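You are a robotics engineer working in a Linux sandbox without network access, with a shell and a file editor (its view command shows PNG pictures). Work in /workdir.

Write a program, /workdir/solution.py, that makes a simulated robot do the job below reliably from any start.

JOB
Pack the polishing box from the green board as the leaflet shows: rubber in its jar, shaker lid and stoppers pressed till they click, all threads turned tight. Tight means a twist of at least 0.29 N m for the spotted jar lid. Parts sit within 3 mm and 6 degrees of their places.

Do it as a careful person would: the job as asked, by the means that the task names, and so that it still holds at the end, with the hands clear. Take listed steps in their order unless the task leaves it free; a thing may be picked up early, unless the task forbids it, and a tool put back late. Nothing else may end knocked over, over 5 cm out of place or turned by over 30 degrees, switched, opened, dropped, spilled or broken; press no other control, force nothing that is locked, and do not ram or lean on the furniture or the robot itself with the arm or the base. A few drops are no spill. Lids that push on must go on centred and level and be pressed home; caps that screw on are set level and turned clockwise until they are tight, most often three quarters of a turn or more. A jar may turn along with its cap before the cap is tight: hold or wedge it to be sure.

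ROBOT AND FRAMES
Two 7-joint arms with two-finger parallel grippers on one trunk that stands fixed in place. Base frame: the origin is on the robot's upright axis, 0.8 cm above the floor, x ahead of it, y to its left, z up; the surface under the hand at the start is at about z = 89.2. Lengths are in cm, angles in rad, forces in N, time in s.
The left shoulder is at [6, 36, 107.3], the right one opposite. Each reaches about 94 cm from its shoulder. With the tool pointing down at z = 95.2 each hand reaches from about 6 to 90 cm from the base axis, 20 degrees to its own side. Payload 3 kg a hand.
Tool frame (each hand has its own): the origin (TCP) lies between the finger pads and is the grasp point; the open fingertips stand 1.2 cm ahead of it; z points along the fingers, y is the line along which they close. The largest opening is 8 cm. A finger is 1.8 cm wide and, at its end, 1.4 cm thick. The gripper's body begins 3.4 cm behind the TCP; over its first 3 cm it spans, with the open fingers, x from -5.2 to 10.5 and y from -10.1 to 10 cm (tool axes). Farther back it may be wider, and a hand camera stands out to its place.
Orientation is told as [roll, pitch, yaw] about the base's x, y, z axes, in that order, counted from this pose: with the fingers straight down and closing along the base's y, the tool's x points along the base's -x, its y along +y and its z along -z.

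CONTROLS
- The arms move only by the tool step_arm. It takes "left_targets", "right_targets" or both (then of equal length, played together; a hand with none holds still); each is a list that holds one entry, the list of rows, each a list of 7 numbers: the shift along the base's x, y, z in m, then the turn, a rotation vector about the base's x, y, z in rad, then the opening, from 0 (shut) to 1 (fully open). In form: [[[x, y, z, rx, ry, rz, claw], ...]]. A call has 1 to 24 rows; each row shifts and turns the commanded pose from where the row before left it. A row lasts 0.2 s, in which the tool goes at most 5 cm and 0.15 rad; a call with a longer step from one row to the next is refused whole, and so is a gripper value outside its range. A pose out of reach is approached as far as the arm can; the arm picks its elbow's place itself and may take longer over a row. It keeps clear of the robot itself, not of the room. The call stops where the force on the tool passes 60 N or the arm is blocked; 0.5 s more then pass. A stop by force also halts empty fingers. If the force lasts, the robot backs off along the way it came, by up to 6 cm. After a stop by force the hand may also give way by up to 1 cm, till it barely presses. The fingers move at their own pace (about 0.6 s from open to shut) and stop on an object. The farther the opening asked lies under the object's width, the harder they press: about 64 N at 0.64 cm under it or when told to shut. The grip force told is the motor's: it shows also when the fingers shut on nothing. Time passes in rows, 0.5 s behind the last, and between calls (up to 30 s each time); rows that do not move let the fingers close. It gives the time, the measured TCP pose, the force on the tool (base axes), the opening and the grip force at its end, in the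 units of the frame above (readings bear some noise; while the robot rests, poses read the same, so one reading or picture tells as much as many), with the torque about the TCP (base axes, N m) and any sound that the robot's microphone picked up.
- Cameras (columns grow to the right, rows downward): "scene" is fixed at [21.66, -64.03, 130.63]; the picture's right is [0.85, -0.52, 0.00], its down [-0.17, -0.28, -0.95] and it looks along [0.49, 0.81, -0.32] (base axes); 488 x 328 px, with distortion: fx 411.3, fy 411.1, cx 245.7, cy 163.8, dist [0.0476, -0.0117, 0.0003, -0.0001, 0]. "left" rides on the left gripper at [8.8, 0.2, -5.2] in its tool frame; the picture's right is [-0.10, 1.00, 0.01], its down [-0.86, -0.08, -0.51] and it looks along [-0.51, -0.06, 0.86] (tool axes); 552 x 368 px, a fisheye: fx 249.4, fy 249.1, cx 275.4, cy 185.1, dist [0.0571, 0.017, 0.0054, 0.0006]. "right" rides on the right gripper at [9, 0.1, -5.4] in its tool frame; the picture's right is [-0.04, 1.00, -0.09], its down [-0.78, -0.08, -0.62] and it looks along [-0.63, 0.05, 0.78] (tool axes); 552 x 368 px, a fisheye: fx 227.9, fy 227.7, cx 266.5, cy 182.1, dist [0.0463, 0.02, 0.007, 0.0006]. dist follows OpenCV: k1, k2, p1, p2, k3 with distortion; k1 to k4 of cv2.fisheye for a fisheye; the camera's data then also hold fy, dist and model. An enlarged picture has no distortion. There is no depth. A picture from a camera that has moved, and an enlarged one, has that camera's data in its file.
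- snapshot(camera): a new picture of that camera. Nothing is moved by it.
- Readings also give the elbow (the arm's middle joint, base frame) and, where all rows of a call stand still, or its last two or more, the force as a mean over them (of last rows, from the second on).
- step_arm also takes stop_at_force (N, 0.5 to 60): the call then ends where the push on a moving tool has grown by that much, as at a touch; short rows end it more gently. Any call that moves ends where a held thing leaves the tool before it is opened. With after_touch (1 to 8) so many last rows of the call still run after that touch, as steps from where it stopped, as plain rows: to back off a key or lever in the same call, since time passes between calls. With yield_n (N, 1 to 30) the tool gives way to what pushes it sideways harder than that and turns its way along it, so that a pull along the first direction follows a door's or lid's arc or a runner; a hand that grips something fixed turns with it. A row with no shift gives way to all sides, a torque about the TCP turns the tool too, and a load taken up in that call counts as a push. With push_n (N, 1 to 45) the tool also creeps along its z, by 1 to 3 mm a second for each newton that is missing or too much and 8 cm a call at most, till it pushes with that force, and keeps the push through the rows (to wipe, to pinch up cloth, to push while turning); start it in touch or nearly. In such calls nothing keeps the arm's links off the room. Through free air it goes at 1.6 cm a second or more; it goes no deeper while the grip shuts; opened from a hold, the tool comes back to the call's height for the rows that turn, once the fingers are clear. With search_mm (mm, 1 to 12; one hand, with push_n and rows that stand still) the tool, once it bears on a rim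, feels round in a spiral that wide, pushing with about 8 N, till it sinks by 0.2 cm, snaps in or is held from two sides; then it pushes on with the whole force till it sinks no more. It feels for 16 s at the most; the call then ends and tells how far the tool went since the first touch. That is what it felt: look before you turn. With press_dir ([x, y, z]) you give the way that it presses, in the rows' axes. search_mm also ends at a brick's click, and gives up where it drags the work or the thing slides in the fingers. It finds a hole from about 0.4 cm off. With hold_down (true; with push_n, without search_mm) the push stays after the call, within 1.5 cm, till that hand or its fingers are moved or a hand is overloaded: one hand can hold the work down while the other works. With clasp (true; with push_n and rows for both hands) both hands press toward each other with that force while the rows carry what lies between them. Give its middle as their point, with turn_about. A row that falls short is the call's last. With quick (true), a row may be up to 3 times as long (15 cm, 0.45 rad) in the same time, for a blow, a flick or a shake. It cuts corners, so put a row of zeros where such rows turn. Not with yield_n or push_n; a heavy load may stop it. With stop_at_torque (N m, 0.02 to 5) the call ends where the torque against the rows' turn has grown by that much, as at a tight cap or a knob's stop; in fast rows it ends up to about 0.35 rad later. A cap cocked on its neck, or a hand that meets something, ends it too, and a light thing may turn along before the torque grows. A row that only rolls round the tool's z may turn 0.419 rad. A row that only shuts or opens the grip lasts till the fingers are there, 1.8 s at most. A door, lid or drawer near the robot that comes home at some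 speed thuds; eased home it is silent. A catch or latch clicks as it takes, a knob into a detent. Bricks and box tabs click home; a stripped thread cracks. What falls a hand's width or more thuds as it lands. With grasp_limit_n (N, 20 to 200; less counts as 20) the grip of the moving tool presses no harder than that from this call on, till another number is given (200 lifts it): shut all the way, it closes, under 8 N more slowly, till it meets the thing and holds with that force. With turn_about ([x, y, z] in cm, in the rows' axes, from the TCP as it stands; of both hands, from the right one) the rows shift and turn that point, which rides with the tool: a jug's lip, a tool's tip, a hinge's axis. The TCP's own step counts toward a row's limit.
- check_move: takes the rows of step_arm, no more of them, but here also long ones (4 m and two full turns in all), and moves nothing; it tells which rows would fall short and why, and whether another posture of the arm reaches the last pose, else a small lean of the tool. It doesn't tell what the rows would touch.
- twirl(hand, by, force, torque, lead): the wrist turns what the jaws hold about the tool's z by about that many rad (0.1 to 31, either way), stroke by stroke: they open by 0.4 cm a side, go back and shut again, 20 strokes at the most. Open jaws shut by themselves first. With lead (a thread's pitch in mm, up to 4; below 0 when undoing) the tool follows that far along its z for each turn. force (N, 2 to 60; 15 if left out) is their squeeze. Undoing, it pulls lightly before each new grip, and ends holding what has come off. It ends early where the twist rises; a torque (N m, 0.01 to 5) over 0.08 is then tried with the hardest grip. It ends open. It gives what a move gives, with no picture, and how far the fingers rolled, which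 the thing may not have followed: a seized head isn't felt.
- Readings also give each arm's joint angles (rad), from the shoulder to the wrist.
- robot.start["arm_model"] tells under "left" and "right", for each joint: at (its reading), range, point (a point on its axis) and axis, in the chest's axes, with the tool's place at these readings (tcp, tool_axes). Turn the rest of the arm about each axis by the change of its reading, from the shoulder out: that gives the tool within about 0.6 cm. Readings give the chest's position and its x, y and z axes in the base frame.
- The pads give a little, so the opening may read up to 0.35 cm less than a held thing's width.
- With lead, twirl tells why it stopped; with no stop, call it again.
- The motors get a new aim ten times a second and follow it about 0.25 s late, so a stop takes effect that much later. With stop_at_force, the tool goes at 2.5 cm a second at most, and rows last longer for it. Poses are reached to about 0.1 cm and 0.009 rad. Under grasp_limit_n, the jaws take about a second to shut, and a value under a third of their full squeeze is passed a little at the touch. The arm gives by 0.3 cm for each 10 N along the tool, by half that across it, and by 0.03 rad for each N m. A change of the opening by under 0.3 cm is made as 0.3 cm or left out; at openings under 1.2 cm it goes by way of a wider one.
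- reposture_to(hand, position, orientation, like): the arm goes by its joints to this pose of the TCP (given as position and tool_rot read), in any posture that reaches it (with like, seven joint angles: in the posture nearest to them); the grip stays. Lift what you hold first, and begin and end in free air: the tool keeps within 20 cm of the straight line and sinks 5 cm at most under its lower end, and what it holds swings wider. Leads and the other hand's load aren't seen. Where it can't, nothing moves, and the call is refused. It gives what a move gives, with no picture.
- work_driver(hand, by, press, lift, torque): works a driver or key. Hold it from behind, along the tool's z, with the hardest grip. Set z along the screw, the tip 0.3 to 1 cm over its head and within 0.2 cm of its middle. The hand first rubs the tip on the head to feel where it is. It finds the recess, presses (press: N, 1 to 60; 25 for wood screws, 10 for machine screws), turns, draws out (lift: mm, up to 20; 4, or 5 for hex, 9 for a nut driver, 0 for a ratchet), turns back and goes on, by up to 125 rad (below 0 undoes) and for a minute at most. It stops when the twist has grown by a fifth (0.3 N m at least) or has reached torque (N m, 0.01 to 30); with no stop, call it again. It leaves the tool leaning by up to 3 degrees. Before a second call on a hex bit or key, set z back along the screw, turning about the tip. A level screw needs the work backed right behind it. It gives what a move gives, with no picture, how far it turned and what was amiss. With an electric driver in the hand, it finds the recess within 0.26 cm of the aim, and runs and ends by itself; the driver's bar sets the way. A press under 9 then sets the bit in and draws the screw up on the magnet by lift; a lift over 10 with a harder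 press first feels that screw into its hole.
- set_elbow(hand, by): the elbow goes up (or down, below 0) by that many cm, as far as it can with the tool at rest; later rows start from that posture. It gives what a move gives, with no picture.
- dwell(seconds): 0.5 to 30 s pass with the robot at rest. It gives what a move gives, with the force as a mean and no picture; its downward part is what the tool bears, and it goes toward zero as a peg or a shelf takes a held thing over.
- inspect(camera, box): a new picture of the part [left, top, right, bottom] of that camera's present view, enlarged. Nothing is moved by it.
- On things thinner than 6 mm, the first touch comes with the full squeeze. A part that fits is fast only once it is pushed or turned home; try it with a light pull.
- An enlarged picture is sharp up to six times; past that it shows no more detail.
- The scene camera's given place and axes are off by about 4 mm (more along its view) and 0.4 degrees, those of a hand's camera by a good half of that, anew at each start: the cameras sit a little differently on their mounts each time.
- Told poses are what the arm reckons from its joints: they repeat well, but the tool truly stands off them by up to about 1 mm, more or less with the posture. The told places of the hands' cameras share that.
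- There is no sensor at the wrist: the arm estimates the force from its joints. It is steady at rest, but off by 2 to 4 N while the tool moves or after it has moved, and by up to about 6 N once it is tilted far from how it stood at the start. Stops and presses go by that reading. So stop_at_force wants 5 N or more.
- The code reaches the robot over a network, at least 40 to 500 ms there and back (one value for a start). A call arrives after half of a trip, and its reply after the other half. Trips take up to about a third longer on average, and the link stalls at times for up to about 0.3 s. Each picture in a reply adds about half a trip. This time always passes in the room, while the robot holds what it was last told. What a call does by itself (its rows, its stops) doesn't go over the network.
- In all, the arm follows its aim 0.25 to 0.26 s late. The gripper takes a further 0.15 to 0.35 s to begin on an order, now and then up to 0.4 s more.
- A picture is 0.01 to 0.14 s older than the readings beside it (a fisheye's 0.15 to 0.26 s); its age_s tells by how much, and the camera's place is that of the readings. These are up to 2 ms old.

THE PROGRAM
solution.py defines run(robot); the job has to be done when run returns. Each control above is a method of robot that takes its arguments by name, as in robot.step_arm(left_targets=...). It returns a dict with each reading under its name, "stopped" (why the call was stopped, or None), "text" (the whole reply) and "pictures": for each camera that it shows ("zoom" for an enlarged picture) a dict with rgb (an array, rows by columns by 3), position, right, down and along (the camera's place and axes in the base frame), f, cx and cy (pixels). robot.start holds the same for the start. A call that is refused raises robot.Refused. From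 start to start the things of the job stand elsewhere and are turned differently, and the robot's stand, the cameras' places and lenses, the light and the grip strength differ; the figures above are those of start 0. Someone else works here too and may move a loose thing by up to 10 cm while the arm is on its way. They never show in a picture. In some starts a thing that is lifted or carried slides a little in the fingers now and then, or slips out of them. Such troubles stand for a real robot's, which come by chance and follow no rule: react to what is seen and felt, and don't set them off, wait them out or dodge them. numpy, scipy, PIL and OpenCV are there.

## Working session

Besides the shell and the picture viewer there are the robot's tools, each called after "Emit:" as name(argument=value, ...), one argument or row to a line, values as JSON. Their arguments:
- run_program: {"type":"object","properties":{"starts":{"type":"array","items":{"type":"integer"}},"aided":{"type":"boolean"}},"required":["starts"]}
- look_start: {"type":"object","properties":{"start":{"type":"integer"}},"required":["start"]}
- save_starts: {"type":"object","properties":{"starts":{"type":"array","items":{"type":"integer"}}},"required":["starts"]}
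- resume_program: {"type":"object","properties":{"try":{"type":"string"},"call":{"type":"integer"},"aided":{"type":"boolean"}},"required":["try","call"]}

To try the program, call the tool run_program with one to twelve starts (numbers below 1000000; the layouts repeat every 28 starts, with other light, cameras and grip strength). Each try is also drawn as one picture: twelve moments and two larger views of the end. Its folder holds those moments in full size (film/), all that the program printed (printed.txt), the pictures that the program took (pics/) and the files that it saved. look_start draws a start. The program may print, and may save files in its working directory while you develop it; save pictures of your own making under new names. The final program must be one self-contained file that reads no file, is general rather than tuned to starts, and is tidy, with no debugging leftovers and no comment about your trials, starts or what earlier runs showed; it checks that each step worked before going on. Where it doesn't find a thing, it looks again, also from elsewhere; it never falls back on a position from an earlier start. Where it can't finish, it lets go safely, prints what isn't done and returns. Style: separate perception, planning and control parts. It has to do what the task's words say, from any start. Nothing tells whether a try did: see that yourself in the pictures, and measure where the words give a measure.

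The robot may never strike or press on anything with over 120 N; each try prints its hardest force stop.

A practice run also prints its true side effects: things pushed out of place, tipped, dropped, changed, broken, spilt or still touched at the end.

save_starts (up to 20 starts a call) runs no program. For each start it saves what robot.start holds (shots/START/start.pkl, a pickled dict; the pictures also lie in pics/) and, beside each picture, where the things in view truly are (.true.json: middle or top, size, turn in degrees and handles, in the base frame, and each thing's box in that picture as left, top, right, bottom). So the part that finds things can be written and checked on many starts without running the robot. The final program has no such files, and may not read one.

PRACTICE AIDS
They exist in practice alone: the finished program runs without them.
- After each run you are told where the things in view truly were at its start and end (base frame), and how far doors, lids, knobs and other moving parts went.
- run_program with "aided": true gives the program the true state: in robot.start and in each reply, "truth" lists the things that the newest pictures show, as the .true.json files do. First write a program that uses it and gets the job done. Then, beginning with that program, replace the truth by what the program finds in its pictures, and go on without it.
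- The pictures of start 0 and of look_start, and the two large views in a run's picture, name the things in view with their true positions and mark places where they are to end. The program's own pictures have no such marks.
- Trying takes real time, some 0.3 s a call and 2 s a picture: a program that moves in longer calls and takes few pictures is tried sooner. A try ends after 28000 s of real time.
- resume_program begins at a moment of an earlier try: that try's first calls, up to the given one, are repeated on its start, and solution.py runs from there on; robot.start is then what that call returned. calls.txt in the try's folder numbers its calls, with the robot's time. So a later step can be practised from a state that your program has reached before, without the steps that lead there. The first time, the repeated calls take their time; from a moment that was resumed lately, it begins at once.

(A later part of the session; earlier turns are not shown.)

View /workdir/pics/a.png

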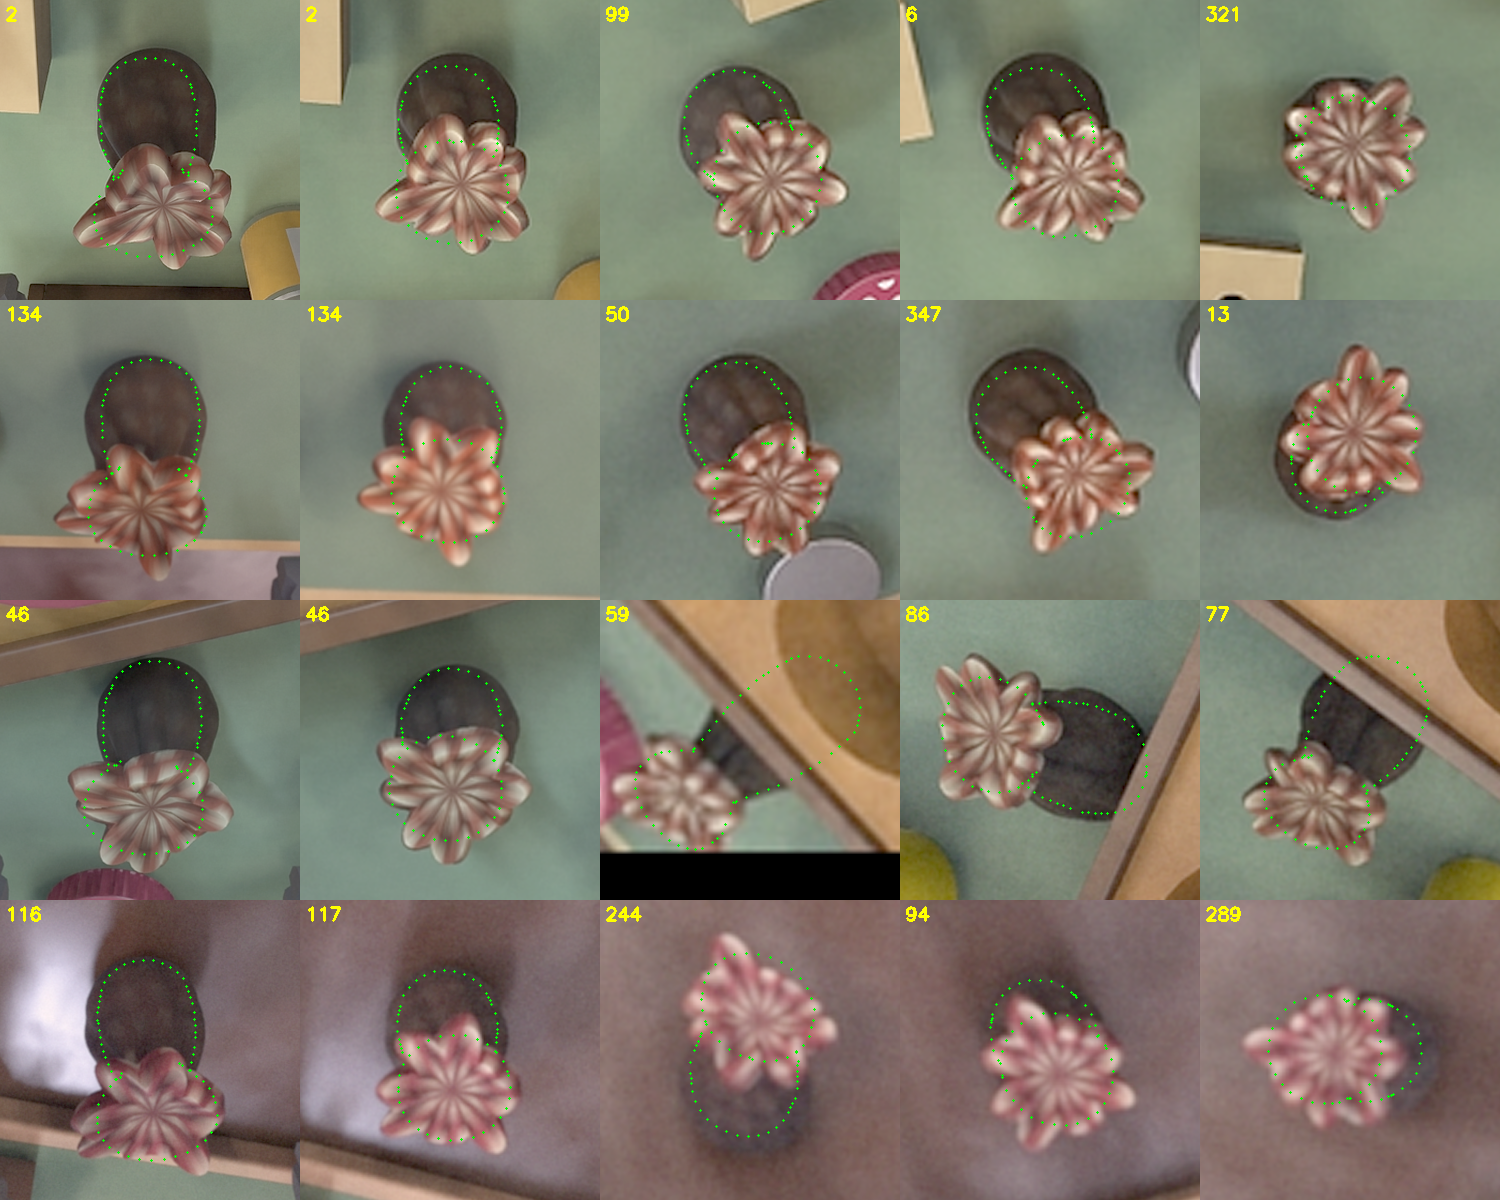

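```bash
cd /workdir && wc -l src/* && cat src/00_head.py src/10_geometry.py src/20_shapes.py src/24_hand.py src/25_kit.py
```

```text
    16 src/00_head.py
   101 src/10_geometry.py
   181 src/20_shapes.py
    46 src/24_hand.py
   211 src/25_kit.py
    63 src/28_scene.py
   132 src/30_view.py
   115 src/35_box.py
   256 src/40_parts.py
    35 src/45_clutter.py
    97 src/50_arm.py
    66 src/55_relief.py
   257 src/58_plan.py
    75 src/60_route.py
   174 src/70_hand.py
   103 src/72_lookout.py
   137 src/74_handler.py
    87 src/76_finish.py
    72 src/78_job.py
  2224 total
"""Packs the polishing box in the order that its leaflet shows.

The file has five parts: geometry, the shapes of the kit, perception, planning and control.
Lengths are in cm, angles in rad, forces in N.
"""
import itertools
import re
from dataclasses import dataclass, replace
from functools import cache, cached_property

import cv2
import numpy as np
from scipy import ndimage, optimize
from scipy.spatial import KDTree
from scipy.spatial.transform import Rotation


# ======================================================================================
# Geometry
# ======================================================================================

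X, Y, Z = np.eye(3)


def norm(v):
    return np.sqrt(np.einsum("...i,...i", v, v))


def unit(v):
    v = np.asarray(v, float)
    return v / np.maximum(norm(v), 1e-9)[..., None]


def turn(rotvec):
    return cv2.Rodrigues(np.asarray(rotvec, float))[0]


def rotvec_of(matrix):
    return Rotation.from_matrix(matrix).as_rotvec()


def wrap(angle):
    return (angle + np.pi) % (2 * np.pi) - np.pi


def heading_of(v):
    return np.arctan2(v[..., 1], v[..., 0])


def level(angle):
    """The horizontal unit vector with this heading."""
    return np.stack([np.cos(angle), np.sin(angle), np.zeros_like(angle, float)], -1)


def angle_between(a, b):
    return np.arccos(np.clip(np.sum(unit(a) * unit(b), -1), -1, 1))


def shortest_turn(a, b):
    """The smallest rotation that takes direction a to direction b."""
    axis = np.cross(a, b)
    if norm(axis) < 1e-8:
        axis = np.cross(a, X if abs(a[0]) < 0.9 else Y)
    return turn(unit(axis) * angle_between(a, b))


def steps(low, high, spacing):
    """Evenly spread values from low to high, at most spacing apart."""
    return np.linspace(low, high, int(np.ceil(abs(high - low) / spacing - 1e-9)) + 1)


def grid(*axes):
    return np.stack(np.meshgrid(*axes, indexing="ij"), -1).reshape(-1, len(axes)).astype(float)


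def disc(radius):
    """A round kernel with this radius in cells."""
    span = np.arange(-int(radius + 0.4), int(radius + 0.4) + 1)
    return (np.hypot(*np.meshgrid(span, span)) <= radius + 0.4).astype(np.uint8)


class Pose:
    """A rigid frame: its origin p and its axes, the columns of R."""

    def __init__(self, p=(0, 0, 0), R=None):
        self.p = np.array(p, float)
        self.R = np.eye(3) if R is None else np.array(R, float)

    def __mul__(self, other):
        return Pose(self.p + self.R @ other.p, self.R @ other.R)

    @property
    def axis(self):
        return self.R[:, 2]

    def inverse(self):
        return Pose(-self.R.T @ self.p, self.R.T)

    def apply(self, points):
        return np.asarray(points) @ self.R.T + self.p

    def local(self, points):
        return (np.asarray(points) - self.p) @ self.R

    def shifted(self, shift):
        return Pose(self.p + shift, self.R)

    def turned(self, matrix, about=None):
        about = self.p if about is None else about
        return Pose(about + matrix @ (self.p - about), matrix @ self.R)

    def is_near(self, other, distance, angle):
        return norm(other.p - self.p) <= distance and norm(rotvec_of(other.R @ self.R.T)) <= angle

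    def toward(self, other, share):
        return Pose(self.p + share * (other.p - self.p), turn(share * rotvec_of(other.R @ self.R.T)) @ self.R)


# ======================================================================================
# Shapes
# ======================================================================================

class Shape:
    """A solid in its own frame.

    skin, normals and paints sample its surface; outline(eye) gives the points and tangents
    of the edges seen from there; contains(points) tells which points lie inside.
    """

    def hides(self, points, eye):
        """Which of the points this solid hides from the eye."""
        rays = unit(eye - points)
        middle = -np.sum(points * rays, -1)
        half = np.sqrt(np.maximum(self.reach ** 2 - np.sum(points ** 2, -1) + middle ** 2, 0))
        near, far = np.maximum(middle - half, 0.12), np.minimum(middle + half, norm(eye - points))
        hidden = far > near
        if hidden.any():
            depths = near[hidden, None] + (far - near)[hidden, None] * (np.arange(24) / 23) ** 1.5
            hidden[hidden] = self.contains(points[hidden, None] + depths[..., None] * rays[hidden, None]).any(1)
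        return hidden

    def lift(self, axes):
        """How far the origin lies above the lowest point when the solid has these axes."""
        return -(self.skin @ axes[2]).min()

    @cached_property
    def dabs(self):
        """An even choice of some two hundred painted points of the skin."""
        painted = np.flatnonzero(self.paints != "")
        return painted[(np.arange(200) * 0.618034 % 1 * len(painted)).astype(int)]


class Lathe(Shape):
    """A solid of revolution about z, with its origin at half its height.

    The profile runs from the middle of the foot to the middle of the top. Each row gives a
    radius, a height, the paint of the stretch that ends there, and whether that ring shows
    as a line.
    """

    def __init__(self, profile, height=None):
        rz = np.array([row[:2] for row in profile], float)
        self.height, self.radius = height or rz[:, 1].max(), rz[:, 0].max()
        self.symmetries = np.array([turn(angle * Z) for angle in np.radians(np.arange(0, 360, 10))])
        self.rz = rz = rz - [0, self.height / 2]
        self.reach = norm(rz).max()
        self.lined = np.array([len(row) > 3 for row in profile])
        self.slopes = unit(np.diff(rz, axis=0)[:, ::-1] * [1, -1])
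        skin, normals, paints = [], [], []
        for a, b, slope, row in zip(rz, rz[1:], self.slopes, profile[1:]):
            for share in steps(0, 1, min(0.16 / norm(b - a), 0.5))[1:]:
                r, z = a + share * (b - a)
                ring = level(steps(0, 2 * np.pi, 0.16 / max(r, 0.1))[1:])
                skin.append(r * ring + z * Z)
                normals.append(slope[0] * ring + slope[1] * Z)
                paints += [row[2] if share < 1 else ""] * len(ring)
        self.skin, self.normals, self.paints = np.vstack(skin), np.vstack(normals), np.array(paints)
        section = np.zeros((int(self.height * 50) + 9, int(self.radius * 50) + 5), np.uint8)
        cv2.fillPoly(section, [np.round((rz + [0, self.height / 2]) * 50 + [0, 4]).astype(np.int32)], 1)
        self.section = cv2.erode(section, np.ones((5, 5))).astype(bool)

    def aligned(self, axes, like):
        """Of the axes that give the same solid as these, those nearest to like."""
        return shortest_turn(like[:, 2], axes[:, 2]) @ like

    def contains(self, points):
        rows, columns = self.section.shape
        r = np.minimum(np.hypot(points[..., 0], points[..., 1]) * 50 + 0.5, columns - 1)
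        z = np.clip((points[..., 2] + self.height / 2) * 50 + 4.5, 0, rows - 1)
        return self.section[z.astype(int), r.astype(int)]

    @cache
    def rings(self, spacing):
        """Points round every ring of the profile: the ring's number, the point and its tangent."""
        angles = [steps(0, 2 * np.pi, spacing / r)[1:] for r in self.rz[1:-1, 0]]
        ring, angles = np.repeat(np.arange(len(angles)) + 1, list(map(len, angles))), np.concatenate(angles)
        return ring, self.rz[ring, :1] * level(angles) + self.rz[ring, 1:] * Z, level(angles + np.pi / 2)

    @cache
    def flanks(self, spacing):
        """Points along every stretch of the profile: the stretch's number, the point and its tangent."""
        lines = [line_points(a, b, spacing) for a, b in zip(self.rz, self.rz[1:])]
        return np.repeat(np.arange(len(lines)), [len(line) for line, _ in lines]), *joined(lines)

    def outline(self, eye, spacing):
        swing = self.slopes[:, 0] * np.hypot(eye[0], eye[1])
        bias = self.slopes[:, 1] * eye[2] - np.sum(self.slopes * self.rz[:-1], 1)
        ring, points, tangents = self.rings(spacing)
        cosines = tangents @ level(heading_of(eye) + np.pi / 2)
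        before, after = (swing[k] * cosines + bias[k] > 0 for k in (ring - 1, ring))
        shown = np.where(self.lined[ring], before | after, before ^ after)
        edges = [(points[shown], tangents[shown])]
        grazed = (abs(bias) < abs(swing))[self.flanks(spacing)[0]]
        stretch, *flank = (values[grazed] for values in self.flanks(spacing))
        for side in (-1, 1):
            radial = level(heading_of(eye) + side * np.arccos(-bias[stretch] / swing[stretch]))
            edges.append([rz[:, :1] * radial + rz[:, 1:] * Z for rz in flank])
        points, tangents = joined(edges)
        seen = ~self.hides(points, eye)
        return points[seen], tangents[seen]


class Brick(Shape):
    """A cuboid with bevelled edges."""

    def __init__(self, size, bevel=0.0, paint=""):
        self.half, self.bevel = np.array(size) / 2, bevel
        self.height, self.radius, self.reach = size[2], norm(self.half[:2]), norm(self.half)
        self.symmetries = Rotation.create_group("D4" if size[0] == size[1] else "D2").as_matrix()
        skin, normals, paints = [], [], []
        for k, side in itertools.product(range(3), (-1, 1)):
            face = grid(*[[side * h] if i == k else steps(bevel - h, h - bevel, 0.16)
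                          for i, h in enumerate(self.half)])
            skin.append(face)
            normals.append(np.tile(side * np.eye(3)[k], (len(face), 1)))
            paints += [paint] * len(face)
        self.skin, self.normals, self.paints = np.vstack(skin), np.vstack(normals), np.array(paints)

    def aligned(self, axes, like):
        return max(axes @ self.symmetries, key=lambda other: np.sum(other * like))

    def contains(self, points):
        return (abs(points) < self.half - self.bevel / 2).all(-1)

    def outline(self, eye, spacing):
        corners = np.vstack([grid(*[(-h, h) for h in self.half - self.bevel * (1 - e)]) for e in np.eye(3)])
        seen = (corners - eye) @ shortest_turn(Z, -eye)
        rim = corners[cv2.convexHull((1000 * seen[:, :2] / seen[:, 2:]).astype(np.float32), returnPoints=False)[:, 0]]
        return polygon_points(rim, spacing)


class Easel(Shape):
    """A leaning sheet with its stand, with its origin in the middle of the sheet."""

    def __init__(self, width, setback, height, depth):
        self.half, self.back = np.array([width, setback, height]) / 2, depth - setback / 2
        self.reach = norm(self.half + (depth - setback) * Y)
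        self.corners = self.half * [[-1, -1, -1], [1, -1, -1], [1, 1, 1], [-1, 1, 1]]
        self.skin = grid(steps(-width / 2, width / 2, 0.2), steps(-setback / 2, self.back, 0.2), [0])
        self.skin[:, 2] = np.minimum(self.skin[:, 1] / self.half[1], 1) * self.half[2]

    def contains(self, points):
        x, y, z = np.moveaxis(points / self.half, -1, 0)
        return (abs(x) < 1.02) & (points[..., 1] < self.back) & (z < np.minimum(y, 1) + 0.05) & (z > -1)


def line_points(a, b, spacing):
    """Points along a straight edge, and their tangents."""
    a, b = np.asarray(a, float), np.asarray(b, float)
    count = int(norm(b - a) / spacing + 0.5)
    return a + ((np.arange(count) + 0.5) / max(count, 1))[:, None] * (b - a), np.tile(unit(b - a), (count, 1))


def polygon_points(corners, spacing):
    return joined(line_points(a, b, spacing) for a, b in zip(corners, np.roll(corners, 1, 0)))


def joined(edges):
    points, tangents = zip(*edges)
    return np.vstack(points), np.vstack(tangents)


def loop_points(centre, size, spacing):
    """Points and tangents round a level circle (one size) or rectangle (two sizes)."""
    if len(size) == 1:
        angles = steps(0, 2 * np.pi, 2 * spacing / size[0])[1:]
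        return centre + size[0] / 2 * level(angles), level(angles + np.pi / 2)
    corners = centre + np.array([[1, 1, 0], [-1, 1, 0], [-1, -1, 0], [1, -1, 0]]) * [size[0] / 2, size[1] / 2, 0]
    return polygon_points(corners, spacing)


def crosses_box(points, eye, low, high):
    """Which of the sight lines from the eye to the points pass through the box."""
    rays = points - eye
    rays = np.where(abs(rays) < 1e-9, 1e-9, rays)
    a, b = (np.asarray(low) - eye) / rays, (np.asarray(high) - eye) / rays
    return np.maximum(np.minimum(a, b).max(-1), 0) < np.minimum(np.maximum(a, b).min(-1), 1)


# The hand, as boxes in the tool's frame, and the forearm, as balls: how far each lies behind
# the wrist and toward the robot's middle, and its radius.

HANDS = ("left", "right")
DOWN = np.diag([-1.0, 1.0, -1.0])
TIP = 1.2
WIDEST = 8.0
TOUCH = 6.0
PAD_MIDDLE, PAD_HALF = 0.35, (0.9, 1.0, 0.85)
PALM = ((-2.1, -10.3, -6.0), (2.1, 10.3, -3.4))
HAND_BOXES = [
    PALM,
    ((-2.7, -10.3, -8.0), (2.7, 10.3, -6.0)),
    ((-3.2, -10.4, -11.5), (3.2, 10.4, -8.0)),
    ((-3.6, -9.0, -15.0), (3.6, 9.0, -11.5)),
    ((-4.4, -3.5, -24.0), (4.4, 3.5, -10.5)),
    ((-5.3, -2.5, -8.2), (-2.7, 2.5, -4.3)),
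    ((2.7, -0.8, -9.8), (7.5, 0.8, -6.5)),
    ((7.3, -1.7, -8.3), (11.0, 1.7, -4.7)),
]
FOREARM = [(0, 0, 5), (0, 4, 5), (0, 8, 5), (5, 8, 4.2), (10, 7, 3.8), (15, 4.5, 4.3), (20, 1, 5.5), (27, 0, 5.5)]


def finger_boxes(opening):
    """Pad, slant and root of both fingers."""
    boxes = []
    for half, inner, outer, back, front in ((0.9, 0, 1.4, -0.5, TIP), (1.0, 0.8, 2.1, -1.4, -0.5),
                                            (1.05, 1.2, 2.65, -3.4, -1.4)):
        for side in (-1, 1):
            near, far = sorted((side * (opening / 2 + inner), side * (opening / 2 + outer)))
            boxes.append(((-half, near, back), (half, far, front)))
    return boxes


def cloud_of(boxes, spacing):
    """Points on the faces of the boxes."""
    clouds = []
    for low, high in boxes:
        points = grid(*[steps(a, b, spacing) for a, b in zip(low, high)])
        clouds.append(points[(np.isclose(points, low) | np.isclose(points, high)).any(1)])
    return np.vstack(clouds)


FINGER_CLOUD = np.vstack([cloud_of([box], 0.3 if box[1][2] > 0 else 0.55) for box in finger_boxes(0)[1::2]])
BODY_CLOUD = np.vstack([cloud_of([box], 0.8 if box[1][2] > -7 else 1.5) for box in HAND_BOXES])


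# The box and the board. Places are given in the box's frame: the origin lies under its
# middle on the board, x runs along the row of bottles toward the brush, y from the front
# to that row. The board's frame is the box's as it stands at first.

BOARD_HEIGHT = 91.0
TABLE, DECK, CRUISE = -1.2, 4.6, 13.0
BOX_SIZE = (24.2, 16.6, 5.0)
BAIZE_SIZE = (56.4, 24.4)
LEAFLET = Easel(42.0, 15.1, 26.5, 19.3)


@dataclass(eq=False)
class Level:
    """A level circle (one size) or rectangle (two sizes) at some height, sunk below rim if a hole."""
    centre: tuple
    size: tuple
    height: float
    rim: float = DECK

    def covers(self, places):
        if len(self.size) == 1:
            return norm(places - self.centre) < self.size[0] / 2
        return (abs(places - self.centre) < np.divide(self.size, 2)).all(-1)

    def edge(self, height, spacing):
        return loop_points(np.array([*self.centre, height]), self.size, spacing)


BOARD, BAIZE = Level((0.0, 0.2), (58.0, 26.0), 0.0, TABLE), Level((0.0, 0.2), BAIZE_SIZE, 0.0, 0.0)
RACKS = [Level((19.5, -8.8), (12.0, 3.2), 1.4, 0.0), Level((-25.5, -8.8), (3.6, 3.6), 2.6, 0.0)]
WALLS, INSET = Level((0.0, 0.0), BOX_SIZE[:2], BOX_SIZE[2], 0.0), Level((0.0, 0.0), (22.6, 15.0), DECK, BOX_SIZE[2])
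TERRACES = [BOARD, BAIZE, *RACKS, WALLS, INSET]
RACK_HOLES = [Level((x, -8.8), (1.2,), 0.4, 1.4) for x in (15.5, 19.5, 23.5)] + [Level((-25.5, -8.8), (1.05,), 0.1, 2.6)]
POCKETS = {
    "polish bottle": Level((-7.8, 4.4), (4.76,), 1.2),
    "spirit bottle": Level((-0.5, 4.4), (4.16,), 1.2),
    "oil bottle": Level((6.2, 4.4), (3.56,), 1.2),
    "brush": Level((10.2, 4.8), (1.0,), 1.25),
    "shellac stick": Level((10.2, 0.4), (1.44, 1.44), 1.6),
    "jar": Level((-7.2, -3.8), (5.96,), 2.2),
    "shaker": Level((-0.3, -4.2), (3.66,), 2.6),
    "cork block": Level((7.2, -4.4), (6.76, 2.76), 2.4),
}
HOLES = [*RACK_HOLES, *POCKETS.values()]
OF_BOX = {WALLS, INSET, *POCKETS.values()}


# The loose parts. A part's own z points up when it is packed. Paints are ranges of hue
# (degrees), saturation and brightness.

LINE = True
PAINTS = {
    "amber": ((17, 38), (0.56, 1.0), (140, 255)),
    "black": ((0, 360), (0.0, 0.15), (15, 95)),
    "blue": ((205, 245), (0.45, 1.0), (50, 255)),
    "brass": ((20, 45), (0.5, 1.0), (35, 150)),
    "bristle": ((5, 38), (0.22, 0.48), (30, 85)),
    "brown": ((5, 26), (0.48, 0.8), (55, 185)),
    "cloth": ((-20, 40), (0.1, 0.5), (10, 50)),
    "cork": ((22, 40), (0.34, 0.55), (85, 240)),
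    "cream": ((10, 80), (0.04, 0.3), (140, 255)),
    "frill": ((-10, 28), (0.22, 0.6), (70, 220)),
    "handle": ((5, 26), (0.6, 1.0), (55, 220)),
    "red": ((-32, 6), (0.45, 1.0), (70, 255)),
    "spotted": ((-32, 6), (0.35, 1.0), (70, 255)),
    "tin": ((0, 360), (0.0, 0.15), (62, 255)),
    "yellow": ((28, 56), (0.5, 1.0), (55, 255)),
}


@dataclass
class Grasp:
    """The tool's pose in a part's frame, the width between the pads and how poor the hold is."""
    tool: Pose
    width: float
    cost: float


@dataclass
class Band:
    """A stretch of even width that the pads can close on, along y, with z as its length.

    span, and the heights that the pads' middle may take, count from the part's foot. The pads
    may also stand aside by the offsets; flat is the half width of a level face.
    """
    width: float
    span: tuple
    heights: tuple
    offsets: tuple = (0.0,)
    flat: float = 0.0
    cost: float = 0.0
    frame: Pose = None


class Kind:
    """One sort of part: its solid, what shows of it, how it can lie and how it can be held."""

    def __init__(self, name, shape, bands, tilts=(0, 90), look=None, clarity=0.65, squeeze=45):
        self.name, self.shape, self.bands, self.look, self.clarity = name, shape, bands, look or shape, clarity
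        self.squeeze = squeeze
        self.rests = [turn(np.radians(tilt) * X) for tilt in tilts]

    @property
    def safe_rests(self):
        """The ways in which the part may be put down: lying, or upright if it is not slender."""
        stands = self.shape.height < 6 * self.shape.radius
        return [rest for rest in self.rests if abs(rest[2, 2]) < 0.1 or (stands and rest[2, 2] > 0.9)]

    @cached_property
    def grasps(self):
        grasps, skin = [], self.shape.skin[::5]
        for band in self.bands:
            frame = band.frame or Pose(-self.shape.height / 2 * Z)
            face = grid(steps(-band.flat, band.flat, 0.1), [0], steps(*band.span, 0.05))
            boxes = np.array(HAND_BOXES + finger_boxes(band.width + 0.2)) + 0.07 * np.array([[-1], [1]])
            for height, offset, pitch in itertools.product(band.heights, band.offsets, np.radians(np.arange(-180, 180, 7.5))):
                axes = turn(pitch * Y) @ DOWN
                tool = Pose(height * Z + np.copysign(offset, pitch) * X - PAD_MIDDLE * axes[:, 2], axes)
                touched = face[(abs(tool.local(face) - PAD_MIDDLE * Z) < PAD_HALF).all(1)]
                contact = min(norm(np.ptp(touched, axis=0)), 1.7) if len(touched) else 0
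                points = (frame * tool).local(skin)[:, None]
                if contact > 0.5 and not ((points > boxes[:, 0]) & (points < boxes[:, 1])).all(-1).any():
                    grasps.append(Grasp(frame * tool, band.width, band.cost + 0.8 / contact + 0.4 * offset))
        return grasps


def bottle(name, r, paint):
    return Kind(name, Lathe([(0, 0), (r - 0.17, 0, paint), (r, 0.17, paint), (r, 2.4, paint), (r, 6.0, ""),
                             (r, 6.4, paint), (0.95, 8.0, paint), (0.95, 8.5, paint), (1.03, 8.6, paint),
                             (1.03, 9.8, paint), (0.58, 9.8, paint, LINE), (0.58, 8.2, ""), (0, 8.2, "")]),
                [Band(2.06, (8.6, 9.8), (9.2, 9.45)), Band(2 * r, (0.2, 6.4), (3.5, 5.6, 6.2), cost=0.2),
                 Band(2 * r, (0.2, 6.4), (1.2,), cost=1.0)])


def lid(name, r, height, paint, side, top, heights, clarity):
    return Kind(name, Lathe([(0, 0), (r - 0.2, 0, paint, LINE), (r, 0, paint), (r, height - 0.1, side),
                             (r - 0.05, height, paint, LINE), (0, height, top)]),
                [Band(2 * r, (0, height), heights)], tilts=(0, 180, 90), clarity=clarity)


JAR = Kind("jar", Lathe([(0, 0), (2.9, 0, ""), (2.9, 3.6, ""), (2.5, 5.0, ""), (2.8, 5.35, ""), (2.5, 5.5, ""),
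                         (2.5, 6.8, ""), (0, 6.8, "")]),
           [Band(5.0, (5.6, 6.8), (6.6, 6.9)), Band(5.8, (0.2, 3.6), (2.8,), cost=0.5)],
           look=Lathe([(2.5, 5.3), (2.82, 5.3, "red"), (2.82, 5.4, "red"), (2.5, 5.5, "red"), (2.5, 5.25, "red"),
                       (2.6, 5.25, "")], height=6.8))
RUBBER = Kind("rubber", Lathe([(0, 0), (1.4, 0, ""), (1.45, 1.0, ""), (1.38, 2.8, ""), (1.38, 5.4, ""), (0, 5.4, "")]),
              [Band(2.76, (3.0, 5.4), (5.3, 5.6))],
              look=Lathe([(0, 0), (1.15, 0, "cloth"), (1.35, 0.3, "cloth"), (1.42, 1.2, "cloth"), (1.28, 2.4, "cloth"),
                          (0.85, 3.9, "cloth"), (1.35, 4.8, "frill"), (1.35, 5.1, "frill"), (0, 4.9, "frill")], height=5.4),
              clarity=0.4)
JAR_LID = lid("spotted jar lid", 2.75, 1.4, "red", "red", "spotted", (1.1, 1.3, 1.5), 0.6)
SHAKER = Kind("shaker", Lathe([(0, 0), (1.75, 0, "tin"), (1.75, 0.3, ""), (1.75, 3.4, "yellow"), (1.75, 3.7, "tin"),
                               (1.57, 3.7, "tin"), (1.57, 4.3, "tin"), (1.5, 4.4, "tin"), (0, 4.4, "tin")]),
              [Band(3.5, (0, 3.7), (3.4, 3.75))], tilts=(0, 90))
SHAKER_LID = lid("shaker lid", 1.85, 1.1, "tin", "", "tin", (1.05, 1.25, 1.42), 0.7)
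STICK = Kind("shellac stick", Brick((1.3, 1.3, 6.0), 0.05, "amber"),
             [Band(1.3, (0, 6), (5.0, 5.5, 5.9), (0.0, 0.45, 0.8), 0.65), Band(1.3, (0, 6), (3.5, 4.8, 6.0), (0.95,), 0.65),
              Band(6.0, (-0.65, 0.65), (0.45, 0.95), flat=0.65, frame=Pose(R=turn(np.pi / 2 * X)))], tilts=(90, 0))
BLOCK = Kind("cork block", Brick((6.6, 2.6, 4.4), 0.2, "cork"),
             [Band(2.6, (0.2, 4.2), (3.5, 3.8, 4.1), (0.0, 2.0), 3.1),
              Band(6.6, (0.2, 4.2), (3.8, 4.15), (0.0, 0.3), 1.1, 0.4, Pose(-2.2 * Z, turn(np.pi / 2 * Z))),
              Band(4.4, (-1.1, 1.1), (0.3,), (0.0, 2.0), 3.1, 0.4, Pose(R=turn(np.pi / 2 * X)))])
BLOCK.rests.append(turn(np.pi / 2 * Y))
POLISH = bottle("polish bottle", 2.3, "brown")
SPIRIT = bottle("spirit bottle", 2.0, "blue")
OIL = bottle("oil bottle", 1.7, "cream")
STOPPER = Kind("stopper", Lathe([(0, 0), (0.43, 0, "cork"), (0.55, 0.15, "cork"), (0.55, 1.0, "cork", LINE),
                                 (1.05, 1.0, "black", LINE), (1.05, 2.08, "black"), (0.98, 2.2, "black", LINE),
                                 (0, 2.2, "black")]),
               [Band(2.1, (1.0, 2.15), (0.75, 1.1, 1.6, 2.05, 2.3), (0.0, 0.4))], tilts=(0, 180, 90, 60), clarity=0.6)
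BRUSH = Kind("brush", Lathe([(0, 0), (0.42, 0, "handle"), (0.45, 3.8, "handle"), (0.65, 5.5, "handle"),
                             (0.65, 8.3, "handle"), (0.68, 8.35, ""), (0.68, 9.5, "brass"), (0.9, 10.7, "bristle"),
                             (0.3, 12.4, "bristle"), (0, 12.4, "bristle")]),
             [Band(1.33, (5.5, 9.5), (6.6, 7.6, 8.4, 8.85), (0.0, 0.4, 0.8))])


@dataclass(eq=False)
class Step:
    """One step of the leaflet: a part goes into a pocket, or onto the part that stands there.

    foot is the height of the part's foot above the pocket's floor, depth how far it slides
    in, and short how far above its place it may be let go.
    """
    kind: Kind
    host: Kind = None
    foot: float = 0.0
    depth: float = None
    short: float = 0.0
    finish: str = None

    def __post_init__(self):
        self.pocket = POCKETS[(self.host or self.kind).name]
        self.depth = self.depth or DECK - self.pocket.height
        self.name = self.kind.name + (f" of the {self.host.name}" if self.kind is STOPPER else "")
        self.place = Pose([*self.pocket.centre, self.pocket.height + self.foot + self.kind.shape.height / 2])


STEPS = [
    [Step(JAR)],
    [Step(RUBBER, JAR, 0.33, 6.5, 2.6)],
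    [Step(JAR_LID, JAR, 6.08, 0.72, finish="screw")],
    [Step(SHAKER)],
    [Step(SHAKER_LID, SHAKER, 3.85, 0.55, 0.15, "press")],
    [Step(STICK)],
    [Step(BLOCK)],
    [Step(kind) for kind in (POLISH, SPIRIT, OIL)],
    [Step(STOPPER, kind, 9.0, 0.8, 0.25, "press") for kind in (POLISH, SPIRIT, OIL)],
    [Step(BRUSH)],
]
```

```bash
cd /workdir && cat src/28_scene.py src/70_hand.py src/72_lookout.py
```

```text
@dataclass(eq=False)
class Part:
    kind: Kind
    pose: Pose = None
    packed: bool = False


class Scene:
    """What is known of the table: the poses of board and box, the parts, and points on other things."""

    def __init__(self):
        self.board = self.box = Pose([60, 0, BOARD_HEIGHT], turn(-np.pi / 2 * Z))
        self.parts = [Part(kind) for kind in (SPIRIT, OIL, POLISH, JAR_LID, BLOCK, STICK, SHAKER, JAR, SHAKER_LID, BRUSH,
                                              RUBBER, STOPPER, STOPPER, STOPPER)]
        self.leaflet = None
        self.clutter = np.zeros((0, 3))

    def place_box(self, box):
        """Sets box and board and, till it is seen, keeps room for the leaflet behind them."""
        self.board = self.box = box
        self.leaflet = box * Pose([0, BAIZE_SIZE[1] / 2 + LEAFLET.half[1] + 4, TABLE + LEAFLET.half[2]])

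    def move_box(self, box):
        """Moves the box on the board, with all that is packed in it."""
        for part in self.parts:
            if part.packed:
                part.pose = box * self.box.inverse() * part.pose
        self.box = box

    def others(self, *left_out):
        return [part for part in self.parts if part.pose is not None and part not in left_out]

    def solids(self, *left_out):
        """The shapes and poses of the leaflet and the parts."""
        parts = [(part.kind.shape, part.pose) for part in self.others(*left_out)]
        return parts + [(LEAFLET, self.leaflet)] * (self.leaflet is not None)

    def frame(self, area):
        return self.box if area in OF_BOX else self.board

    def covers(self, area, points):
        return area.covers(self.frame(area).local(points)[..., :2])

    def ground(self, points):
        """The height of the table, board or box under each point."""
        places = [frame.local(points)[..., :2] for frame in (self.board, self.box)]
        heights = np.full(places[0].shape[:-1], TABLE)
        for area in TERRACES + HOLES:
            heights[area.covers(places[area in OF_BOX])] = area.height
        return self.board.p[2] + heights

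    def hides(self, points, eye, *left_out):
        """Which points the board's fittings, the leaflet or an opaque part hide from the eye."""
        hidden = np.zeros(len(points), bool)
        for area in (BOARD, *RACKS, WALLS):
            frame, centre, half = self.frame(area), np.array(area.centre), np.divide(area.size, 2)
            hidden |= crosses_box(frame.local(points), frame.local(eye), [*(centre - half), TABLE], [*(centre + half), area.height - 0.5])
        for shape, pose in self.solids(*left_out):
            if shape is not JAR.shape:
                hidden |= shape.hides(pose.local(points), pose.local(eye))
        return hidden

# ======================================================================================
# Control
# ======================================================================================

class Setback(Exception):
    """A step did not go as planned; the caller looks again and retries."""


class Hand:
    """Drives one arm and its camera."""

    def __init__(self, robot, readings, name):
        self.robot, self.readings, self.name = robot, readings, name
        self.model = ArmModel(robot.start["arm_model"][name], np.array(readings["chest position"]))
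        self.lens = View(robot.start["pictures"][name])
        self.mount = self.pose.inverse() * self.lens.told
        self.lens_offset = Pose()
        self.aim, self.opening = self.pose, min(self.width, WIDEST)
        self.home = Pose(self.model.shoulder + [32, 16 * self.model.side, 15], DOWN)
        self.clicks = 0

    def reading(self, key):
        return np.array(self.readings[f"{self.name}_{key}"], float)

    @property
    def pose(self):
        return Pose(self.reading("position"), Rotation.from_euler("xyz", self.reading("tool_rot")).as_matrix() @ DOWN)

    @property
    def force(self):
        return self.reading("ft_force")

    @property
    def width(self):
        return float(self.reading("grip_width"))

    @property
    def is_parked(self):
        return self.pose.is_near(self.home, 2, 0.2)

    @property
    def cloud(self):
        return np.vstack([BODY_CLOUD, cloud_of(finger_boxes(self.width) + finger_boxes(self.opening), 1.0)])

    def rows(self, poses):
        """The rows that lead from the commanded pose through these poses."""
        return [[*((b.p - a.p) / 100).tolist(), *rotvec_of(b.R @ a.R.T).tolist(), float(self.opening / WIDEST)]
                for a, b in zip([self.aim] + poses, poses)]

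    def reaches(self, *legs):
        """Whether the arm can go along these runs of poses from where it is."""
        legs = [leg for leg in legs if leg]
        poses = [pose for leg in legs for pose in leg[::-int(np.ceil(len(leg) / (24 // len(legs))))][::-1]]
        try:
            reply = self.robot.check_move(**{f"{self.name}_targets": [self.rows(poses)]})
        except self.robot.Refused:
            return False
        return "every row is in reach" in reply["text"]

    def send(self, poses, **options):
        """Plays up to 24 poses, one a row; tells whether they ran through."""
        reply = self.robot.step_arm(**{f"{self.name}_targets": [self.rows(poses)]}, **options)
        self.readings.update(reply)
        self.clicks += bool(re.search(r"heard:.*(click|snap)", reply["text"]))
        self.aim = self.pose if reply["stopped"] or "push_n" in options else poses[-1]
        unloaded = norm(self.force) < 8
        if unloaded and not self.aim.is_near(self.pose, 0.35, 0.03):
            self.aim = self.pose
        return not reply["stopped"] and ("out of reach" not in reply["text"] or poses[-1].is_near(self.pose, 0.6, 0.06))

    def follow(self, poses, stride=4.0, rest=0, **options):
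        """Goes through the poses, by at most stride cm a row, then rests for so many rows."""
        fine = []
        for a, b in zip([self.aim] + poses, poses):
            count = max(norm(b.p - a.p) / stride, norm(rotvec_of(b.R @ a.R.T)) / 0.148, 1)
            fine += [a.toward(b, t) for t in steps(0, 1, 1 / count)[1:]]
        fine += fine[-1:] * rest
        return all(self.send(fine[i:i + 24], **options) for i in range(0, len(fine), 24))

    def go(self, poses, stride=4.0, rest=0):
        """Goes through free air."""
        if not self.follow(poses, stride, rest):
            raise Setback(f"the {self.name} arm stopped on its way")

    def settle(self, target, within=0.05):
        """Trims the commanded pose till the measured one lies on the target; its height matters less."""
        for gain in (1.0, 0.8, 0.6, 0.6):
            if self.pose.is_near(target, 0.2, 0.013) and norm((target.p - self.pose.p)[:2]) < within:
                return
            trimmed = self.aim.turned(target.R @ self.pose.R.T).shifted(target.p - self.pose.p)
            self.go([self.aim.toward(trimmed, gain)], 0.5, 1)

    def feel(self, shift, *contacts):
        """Goes by this shift unless it touches something, slowly where that is likely; tells how much is left."""
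        way, length, start, marks = unit(shift), norm(shift), self.pose, [0.0]
        while marks[-1] < length:
            marks.append(min(marks[-1] + (0.12 if any(-0.7 < marks[-1] - at < 0.35 for at in contacts) else 0.4), length))
        self.follow([self.aim.shifted(mark * way) for mark in marks[1:]], stop_at_force=TOUCH)
        return length - (self.pose.p - start.p) @ way

    def push(self, force, rows=4, **options):
        """Pushes straight down."""
        return self.send([self.aim] * rows, push_n=force, press_dir=[0, 0, -1], **options)

    def open(self, opening):
        self.opening = min(opening, WIDEST)
        self.send([self.aim] * 2)

    def grip(self, force):
        self.opening = 0.0
        self.send([self.aim] * 3, grasp_limit_n=force)

    def picture(self, target, radius):
        """An enlarged picture of the ball round the target."""
        camera = self.pose * self.mount
        centre, distance = self.lens.project(target, camera), norm(target - camera.p)
        half = max(self.lens.focal[0] * np.arctan(radius / distance), 46)
        centre = centre.clip(half / 2, self.lens.size - half / 2)
        low, high = np.maximum(centre - half, 0), np.minimum(centre + half, self.lens.size)
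        reply = self.robot.inspect(camera=self.name, box=[int(v) for v in (*low, *high)])
        view = View(reply["pictures"]["zoom"], self.name, None, self.width, distance)
        view.tool, view.pose = view.told * self.mount.inverse(), view.told * self.lens_offset
        return view

    def wide_picture(self):
        return View(self.robot.snapshot(camera=self.name)["pictures"][self.name], self.name, self.pose, self.width)


class Body:
    """Both arms: one works while the other waits aside."""

    def __init__(self, robot, scene):
        self.scene, readings = scene, dict(robot.start)
        self.hands = {name: Hand(robot, readings, name) for name in HANDS}
        self.arms = {name: hand.model for name, hand in self.hands.items()}

    @property
    def working(self):
        return min(self.hands.values(), key=lambda hand: hand.is_parked)

    def airspace(self):
        """The relief that an empty hand keeps above: higher than any part, wherever that may be."""
        return Relief(self.scene, floor=CRUISE)

    def way(self, hand, end):
        return route(hand.model, self.airspace(), hand.aim, end, hand.cloud)

    def rise(self, hand):
        hand.follow(self.way(hand, hand.aim)[0], 2.0)

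    def park(self, hand):
        if not hand.is_parked:
            hand.go(sum(self.way(hand, hand.home), []))

    def choose(self, name):
        """Gives this hand the table to itself."""
        for other in set(HANDS) - {name}:
            self.park(self.hands[other])
        return self.hands[name]

    def nearest(self, point):
        return min(HANDS, key=lambda name: norm(point - self.arms[name].shoulder))

    def look(self, hand, target, radius, distance, sight, like=None):
        """Goes to where the hand sees the target about along sight, and takes a picture."""
        hand.opening, insist = 0.0, 0.25 if like is None else 2.0
        like = hand.aim.R if like is None else like
        for pose in viewpoints(hand.model, hand.mount, self.airspace(), target, distance, sight, like, insist)[:30:2]:
            legs = self.way(hand, pose)
            if hand.reaches(*legs):
                hand.go(sum(legs, []), rest=2)
                return hand.picture(target, radius)
        raise Setback(f"the {hand.name} hand finds no place to look from")


class Lookout:
    """Carries the cameras about and keeps the scene up to date."""

    OUTSKIRTS = [(-26, 2), (26, -2), (0, -16), (36, -20), (-36, -16), (38, 18), (-34, 20), (0, 4)]

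    def __init__(self, body, scene):
        self.body, self.scene = body, scene

    def survey(self, pictures):
        """Finds the box, how the cameras sit, the leaflet, the parts and what else stands about."""
        scene, areas = self.scene, []
        first = self.spot_box([View(picture) for picture in pictures.values()])
        self.feel_deck(first)
        for name in sorted(HANDS, key=lambda name: name != first.name):
            hand = self.body.choose(name)
            views = [self.view_box(hand, *angle) for angle in ((1.1, 33), (-0.2, 26), (-1.5, 30), (-2.8, 34))]
            hand.lens_offset, box = calibrate(views, scene.box)
            scene.place_box(box)
            areas.append(self.view_area(scene.box.apply([-26 * hand.model.side, 2 * hand.model.side, 0]), name))
        views = sum(areas, [])
        scene.leaflet = find_leaflet(views, scene.leaflet) or scene.leaflet
        doubtful = []
        for part in scene.parts:
            score, pose = Finder(scene, part, views).search()
            part.pose = pose if score > FAINT else None
            doubtful += [part] * bool(score < SURE)
        for part in doubtful:
            self.locate(part)
        scene.clutter = np.vstack([find_clutter(scene, views) for views in areas])

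    def spot_box(self, wide):
        """Finds the box roughly, from other places too if need be; gives the hand that saw it."""
        for name, across in ((None, 0), ("right", -10), ("left", 10), ("right", -40), ("left", 40)):
            if name:
                hand = self.body.choose(name)
                hand.go(sum(self.body.way(hand, Pose([50, across, 130], DOWN)), []), rest=2)
                wide.append(hand.wide_picture())
            guess = find_baize(wide, BOARD_HEIGHT)
            if guess:
                self.scene.place_box(guess)
                hand = self.body.choose(self.body.nearest(guess.p))
                box = find_box(self.view_box(hand, -0.2, 33), guess)
                if box:
                    self.scene.place_box(box)
                    return hand
        raise Setback("the box was not found")

    def feel_deck(self, hand):
        """Finds the box's height by touching its deck."""
        box = self.scene.box
        spot = box.apply([-2 * hand.model.side, 0, DECK + TIP + 2])
        hand.go(sum(self.body.way(hand, Pose(spot, tool_axes(0 * Z, heading_of(spot - hand.model.shoulder)))), []), rest=1)
        if hand.feel(-4 * Z, 1.2, 2, 2.8) < 0.3:
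            raise Setback("the deck of the box was not felt")
        self.scene.place_box(Pose([*box.p[:2], hand.pose.p[2] - TIP - DECK], box.R))

    def view_box(self, hand, spin, distance):
        middle = self.scene.box.apply(DECK * Z)
        heading = heading_of(middle - hand.model.shoulder)
        axes = tool_axes(-0.15 * level(heading + np.pi / 2), heading + hand.model.side * spin)
        return self.body.look(hand, middle, 14, distance, axes @ GAZE, axes)

    def follow_box(self, hand):
        """Finds the box anew after it may have moved."""
        scene = self.scene
        for spin in (-0.2, 1.1, -1.5):
            view = self.view_box(hand, spin, 30)
            guess = find_box(view, scene.box, 0.25) or scene.box
            box, match = fit_box(scene, Pose([*guess.p[:2], scene.box.p[2]], guess.R), view, 0.8)
            if match > 0.5:
                return scene.move_box(box)
        raise Setback("the box was lost from sight")

    def view_area(self, middle, name=None, radius=23, distance=42):
        """Three views of an area from different directions."""
        hand = self.body.choose(name or self.body.nearest(middle))
        sights = np.array([[0, 0, -1], [0.42, 0.25, -1], [-0.2, 0.5, -1]]) * [hand.model.side, 1, 1]
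        return [self.body.look(hand, middle, radius, distance, self.scene.board.R @ sight) for sight in sights]

    def examine(self, part, place):
        """Looks for the part closely at this place; tells whether it is there."""
        score, pose = Finder(self.scene, part, self.view_area(place, None, 13, 30)).search()
        part.pose = pose if score > LIKELY else None
        return part.pose is not None

    def locate(self, part):
        """Finds the part anew: where it was last, round there, then all over the table."""
        last = [] if part.pose is None else [np.r_[part.pose.p[:2], self.scene.ground(part.pose.p[None]) + 1]]
        if any(self.examine(part, place) for place in last):
            return
        for middle in last + [self.scene.board.apply([*place, 0]) for place in self.OUTSKIRTS]:
            score, pose = Finder(self.scene, part, self.view_area(middle)).search()
            if score > FAINT and self.examine(part, pose.p):
                return
        raise Setback(f"the {part.kind.name} was not found")

    def confirm(self, part, hand):
        """Checks from where the hand hovers that the part shows at its place."""
        finder = Finder(self.scene, part, [hand.picture(part.pose.p, 8)], True)
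        pose = finder.fit(part.pose, (0.1, 0.1, 0.15, 0.02, 0.02, 0.02))
        return finder.match(pose), pose
```

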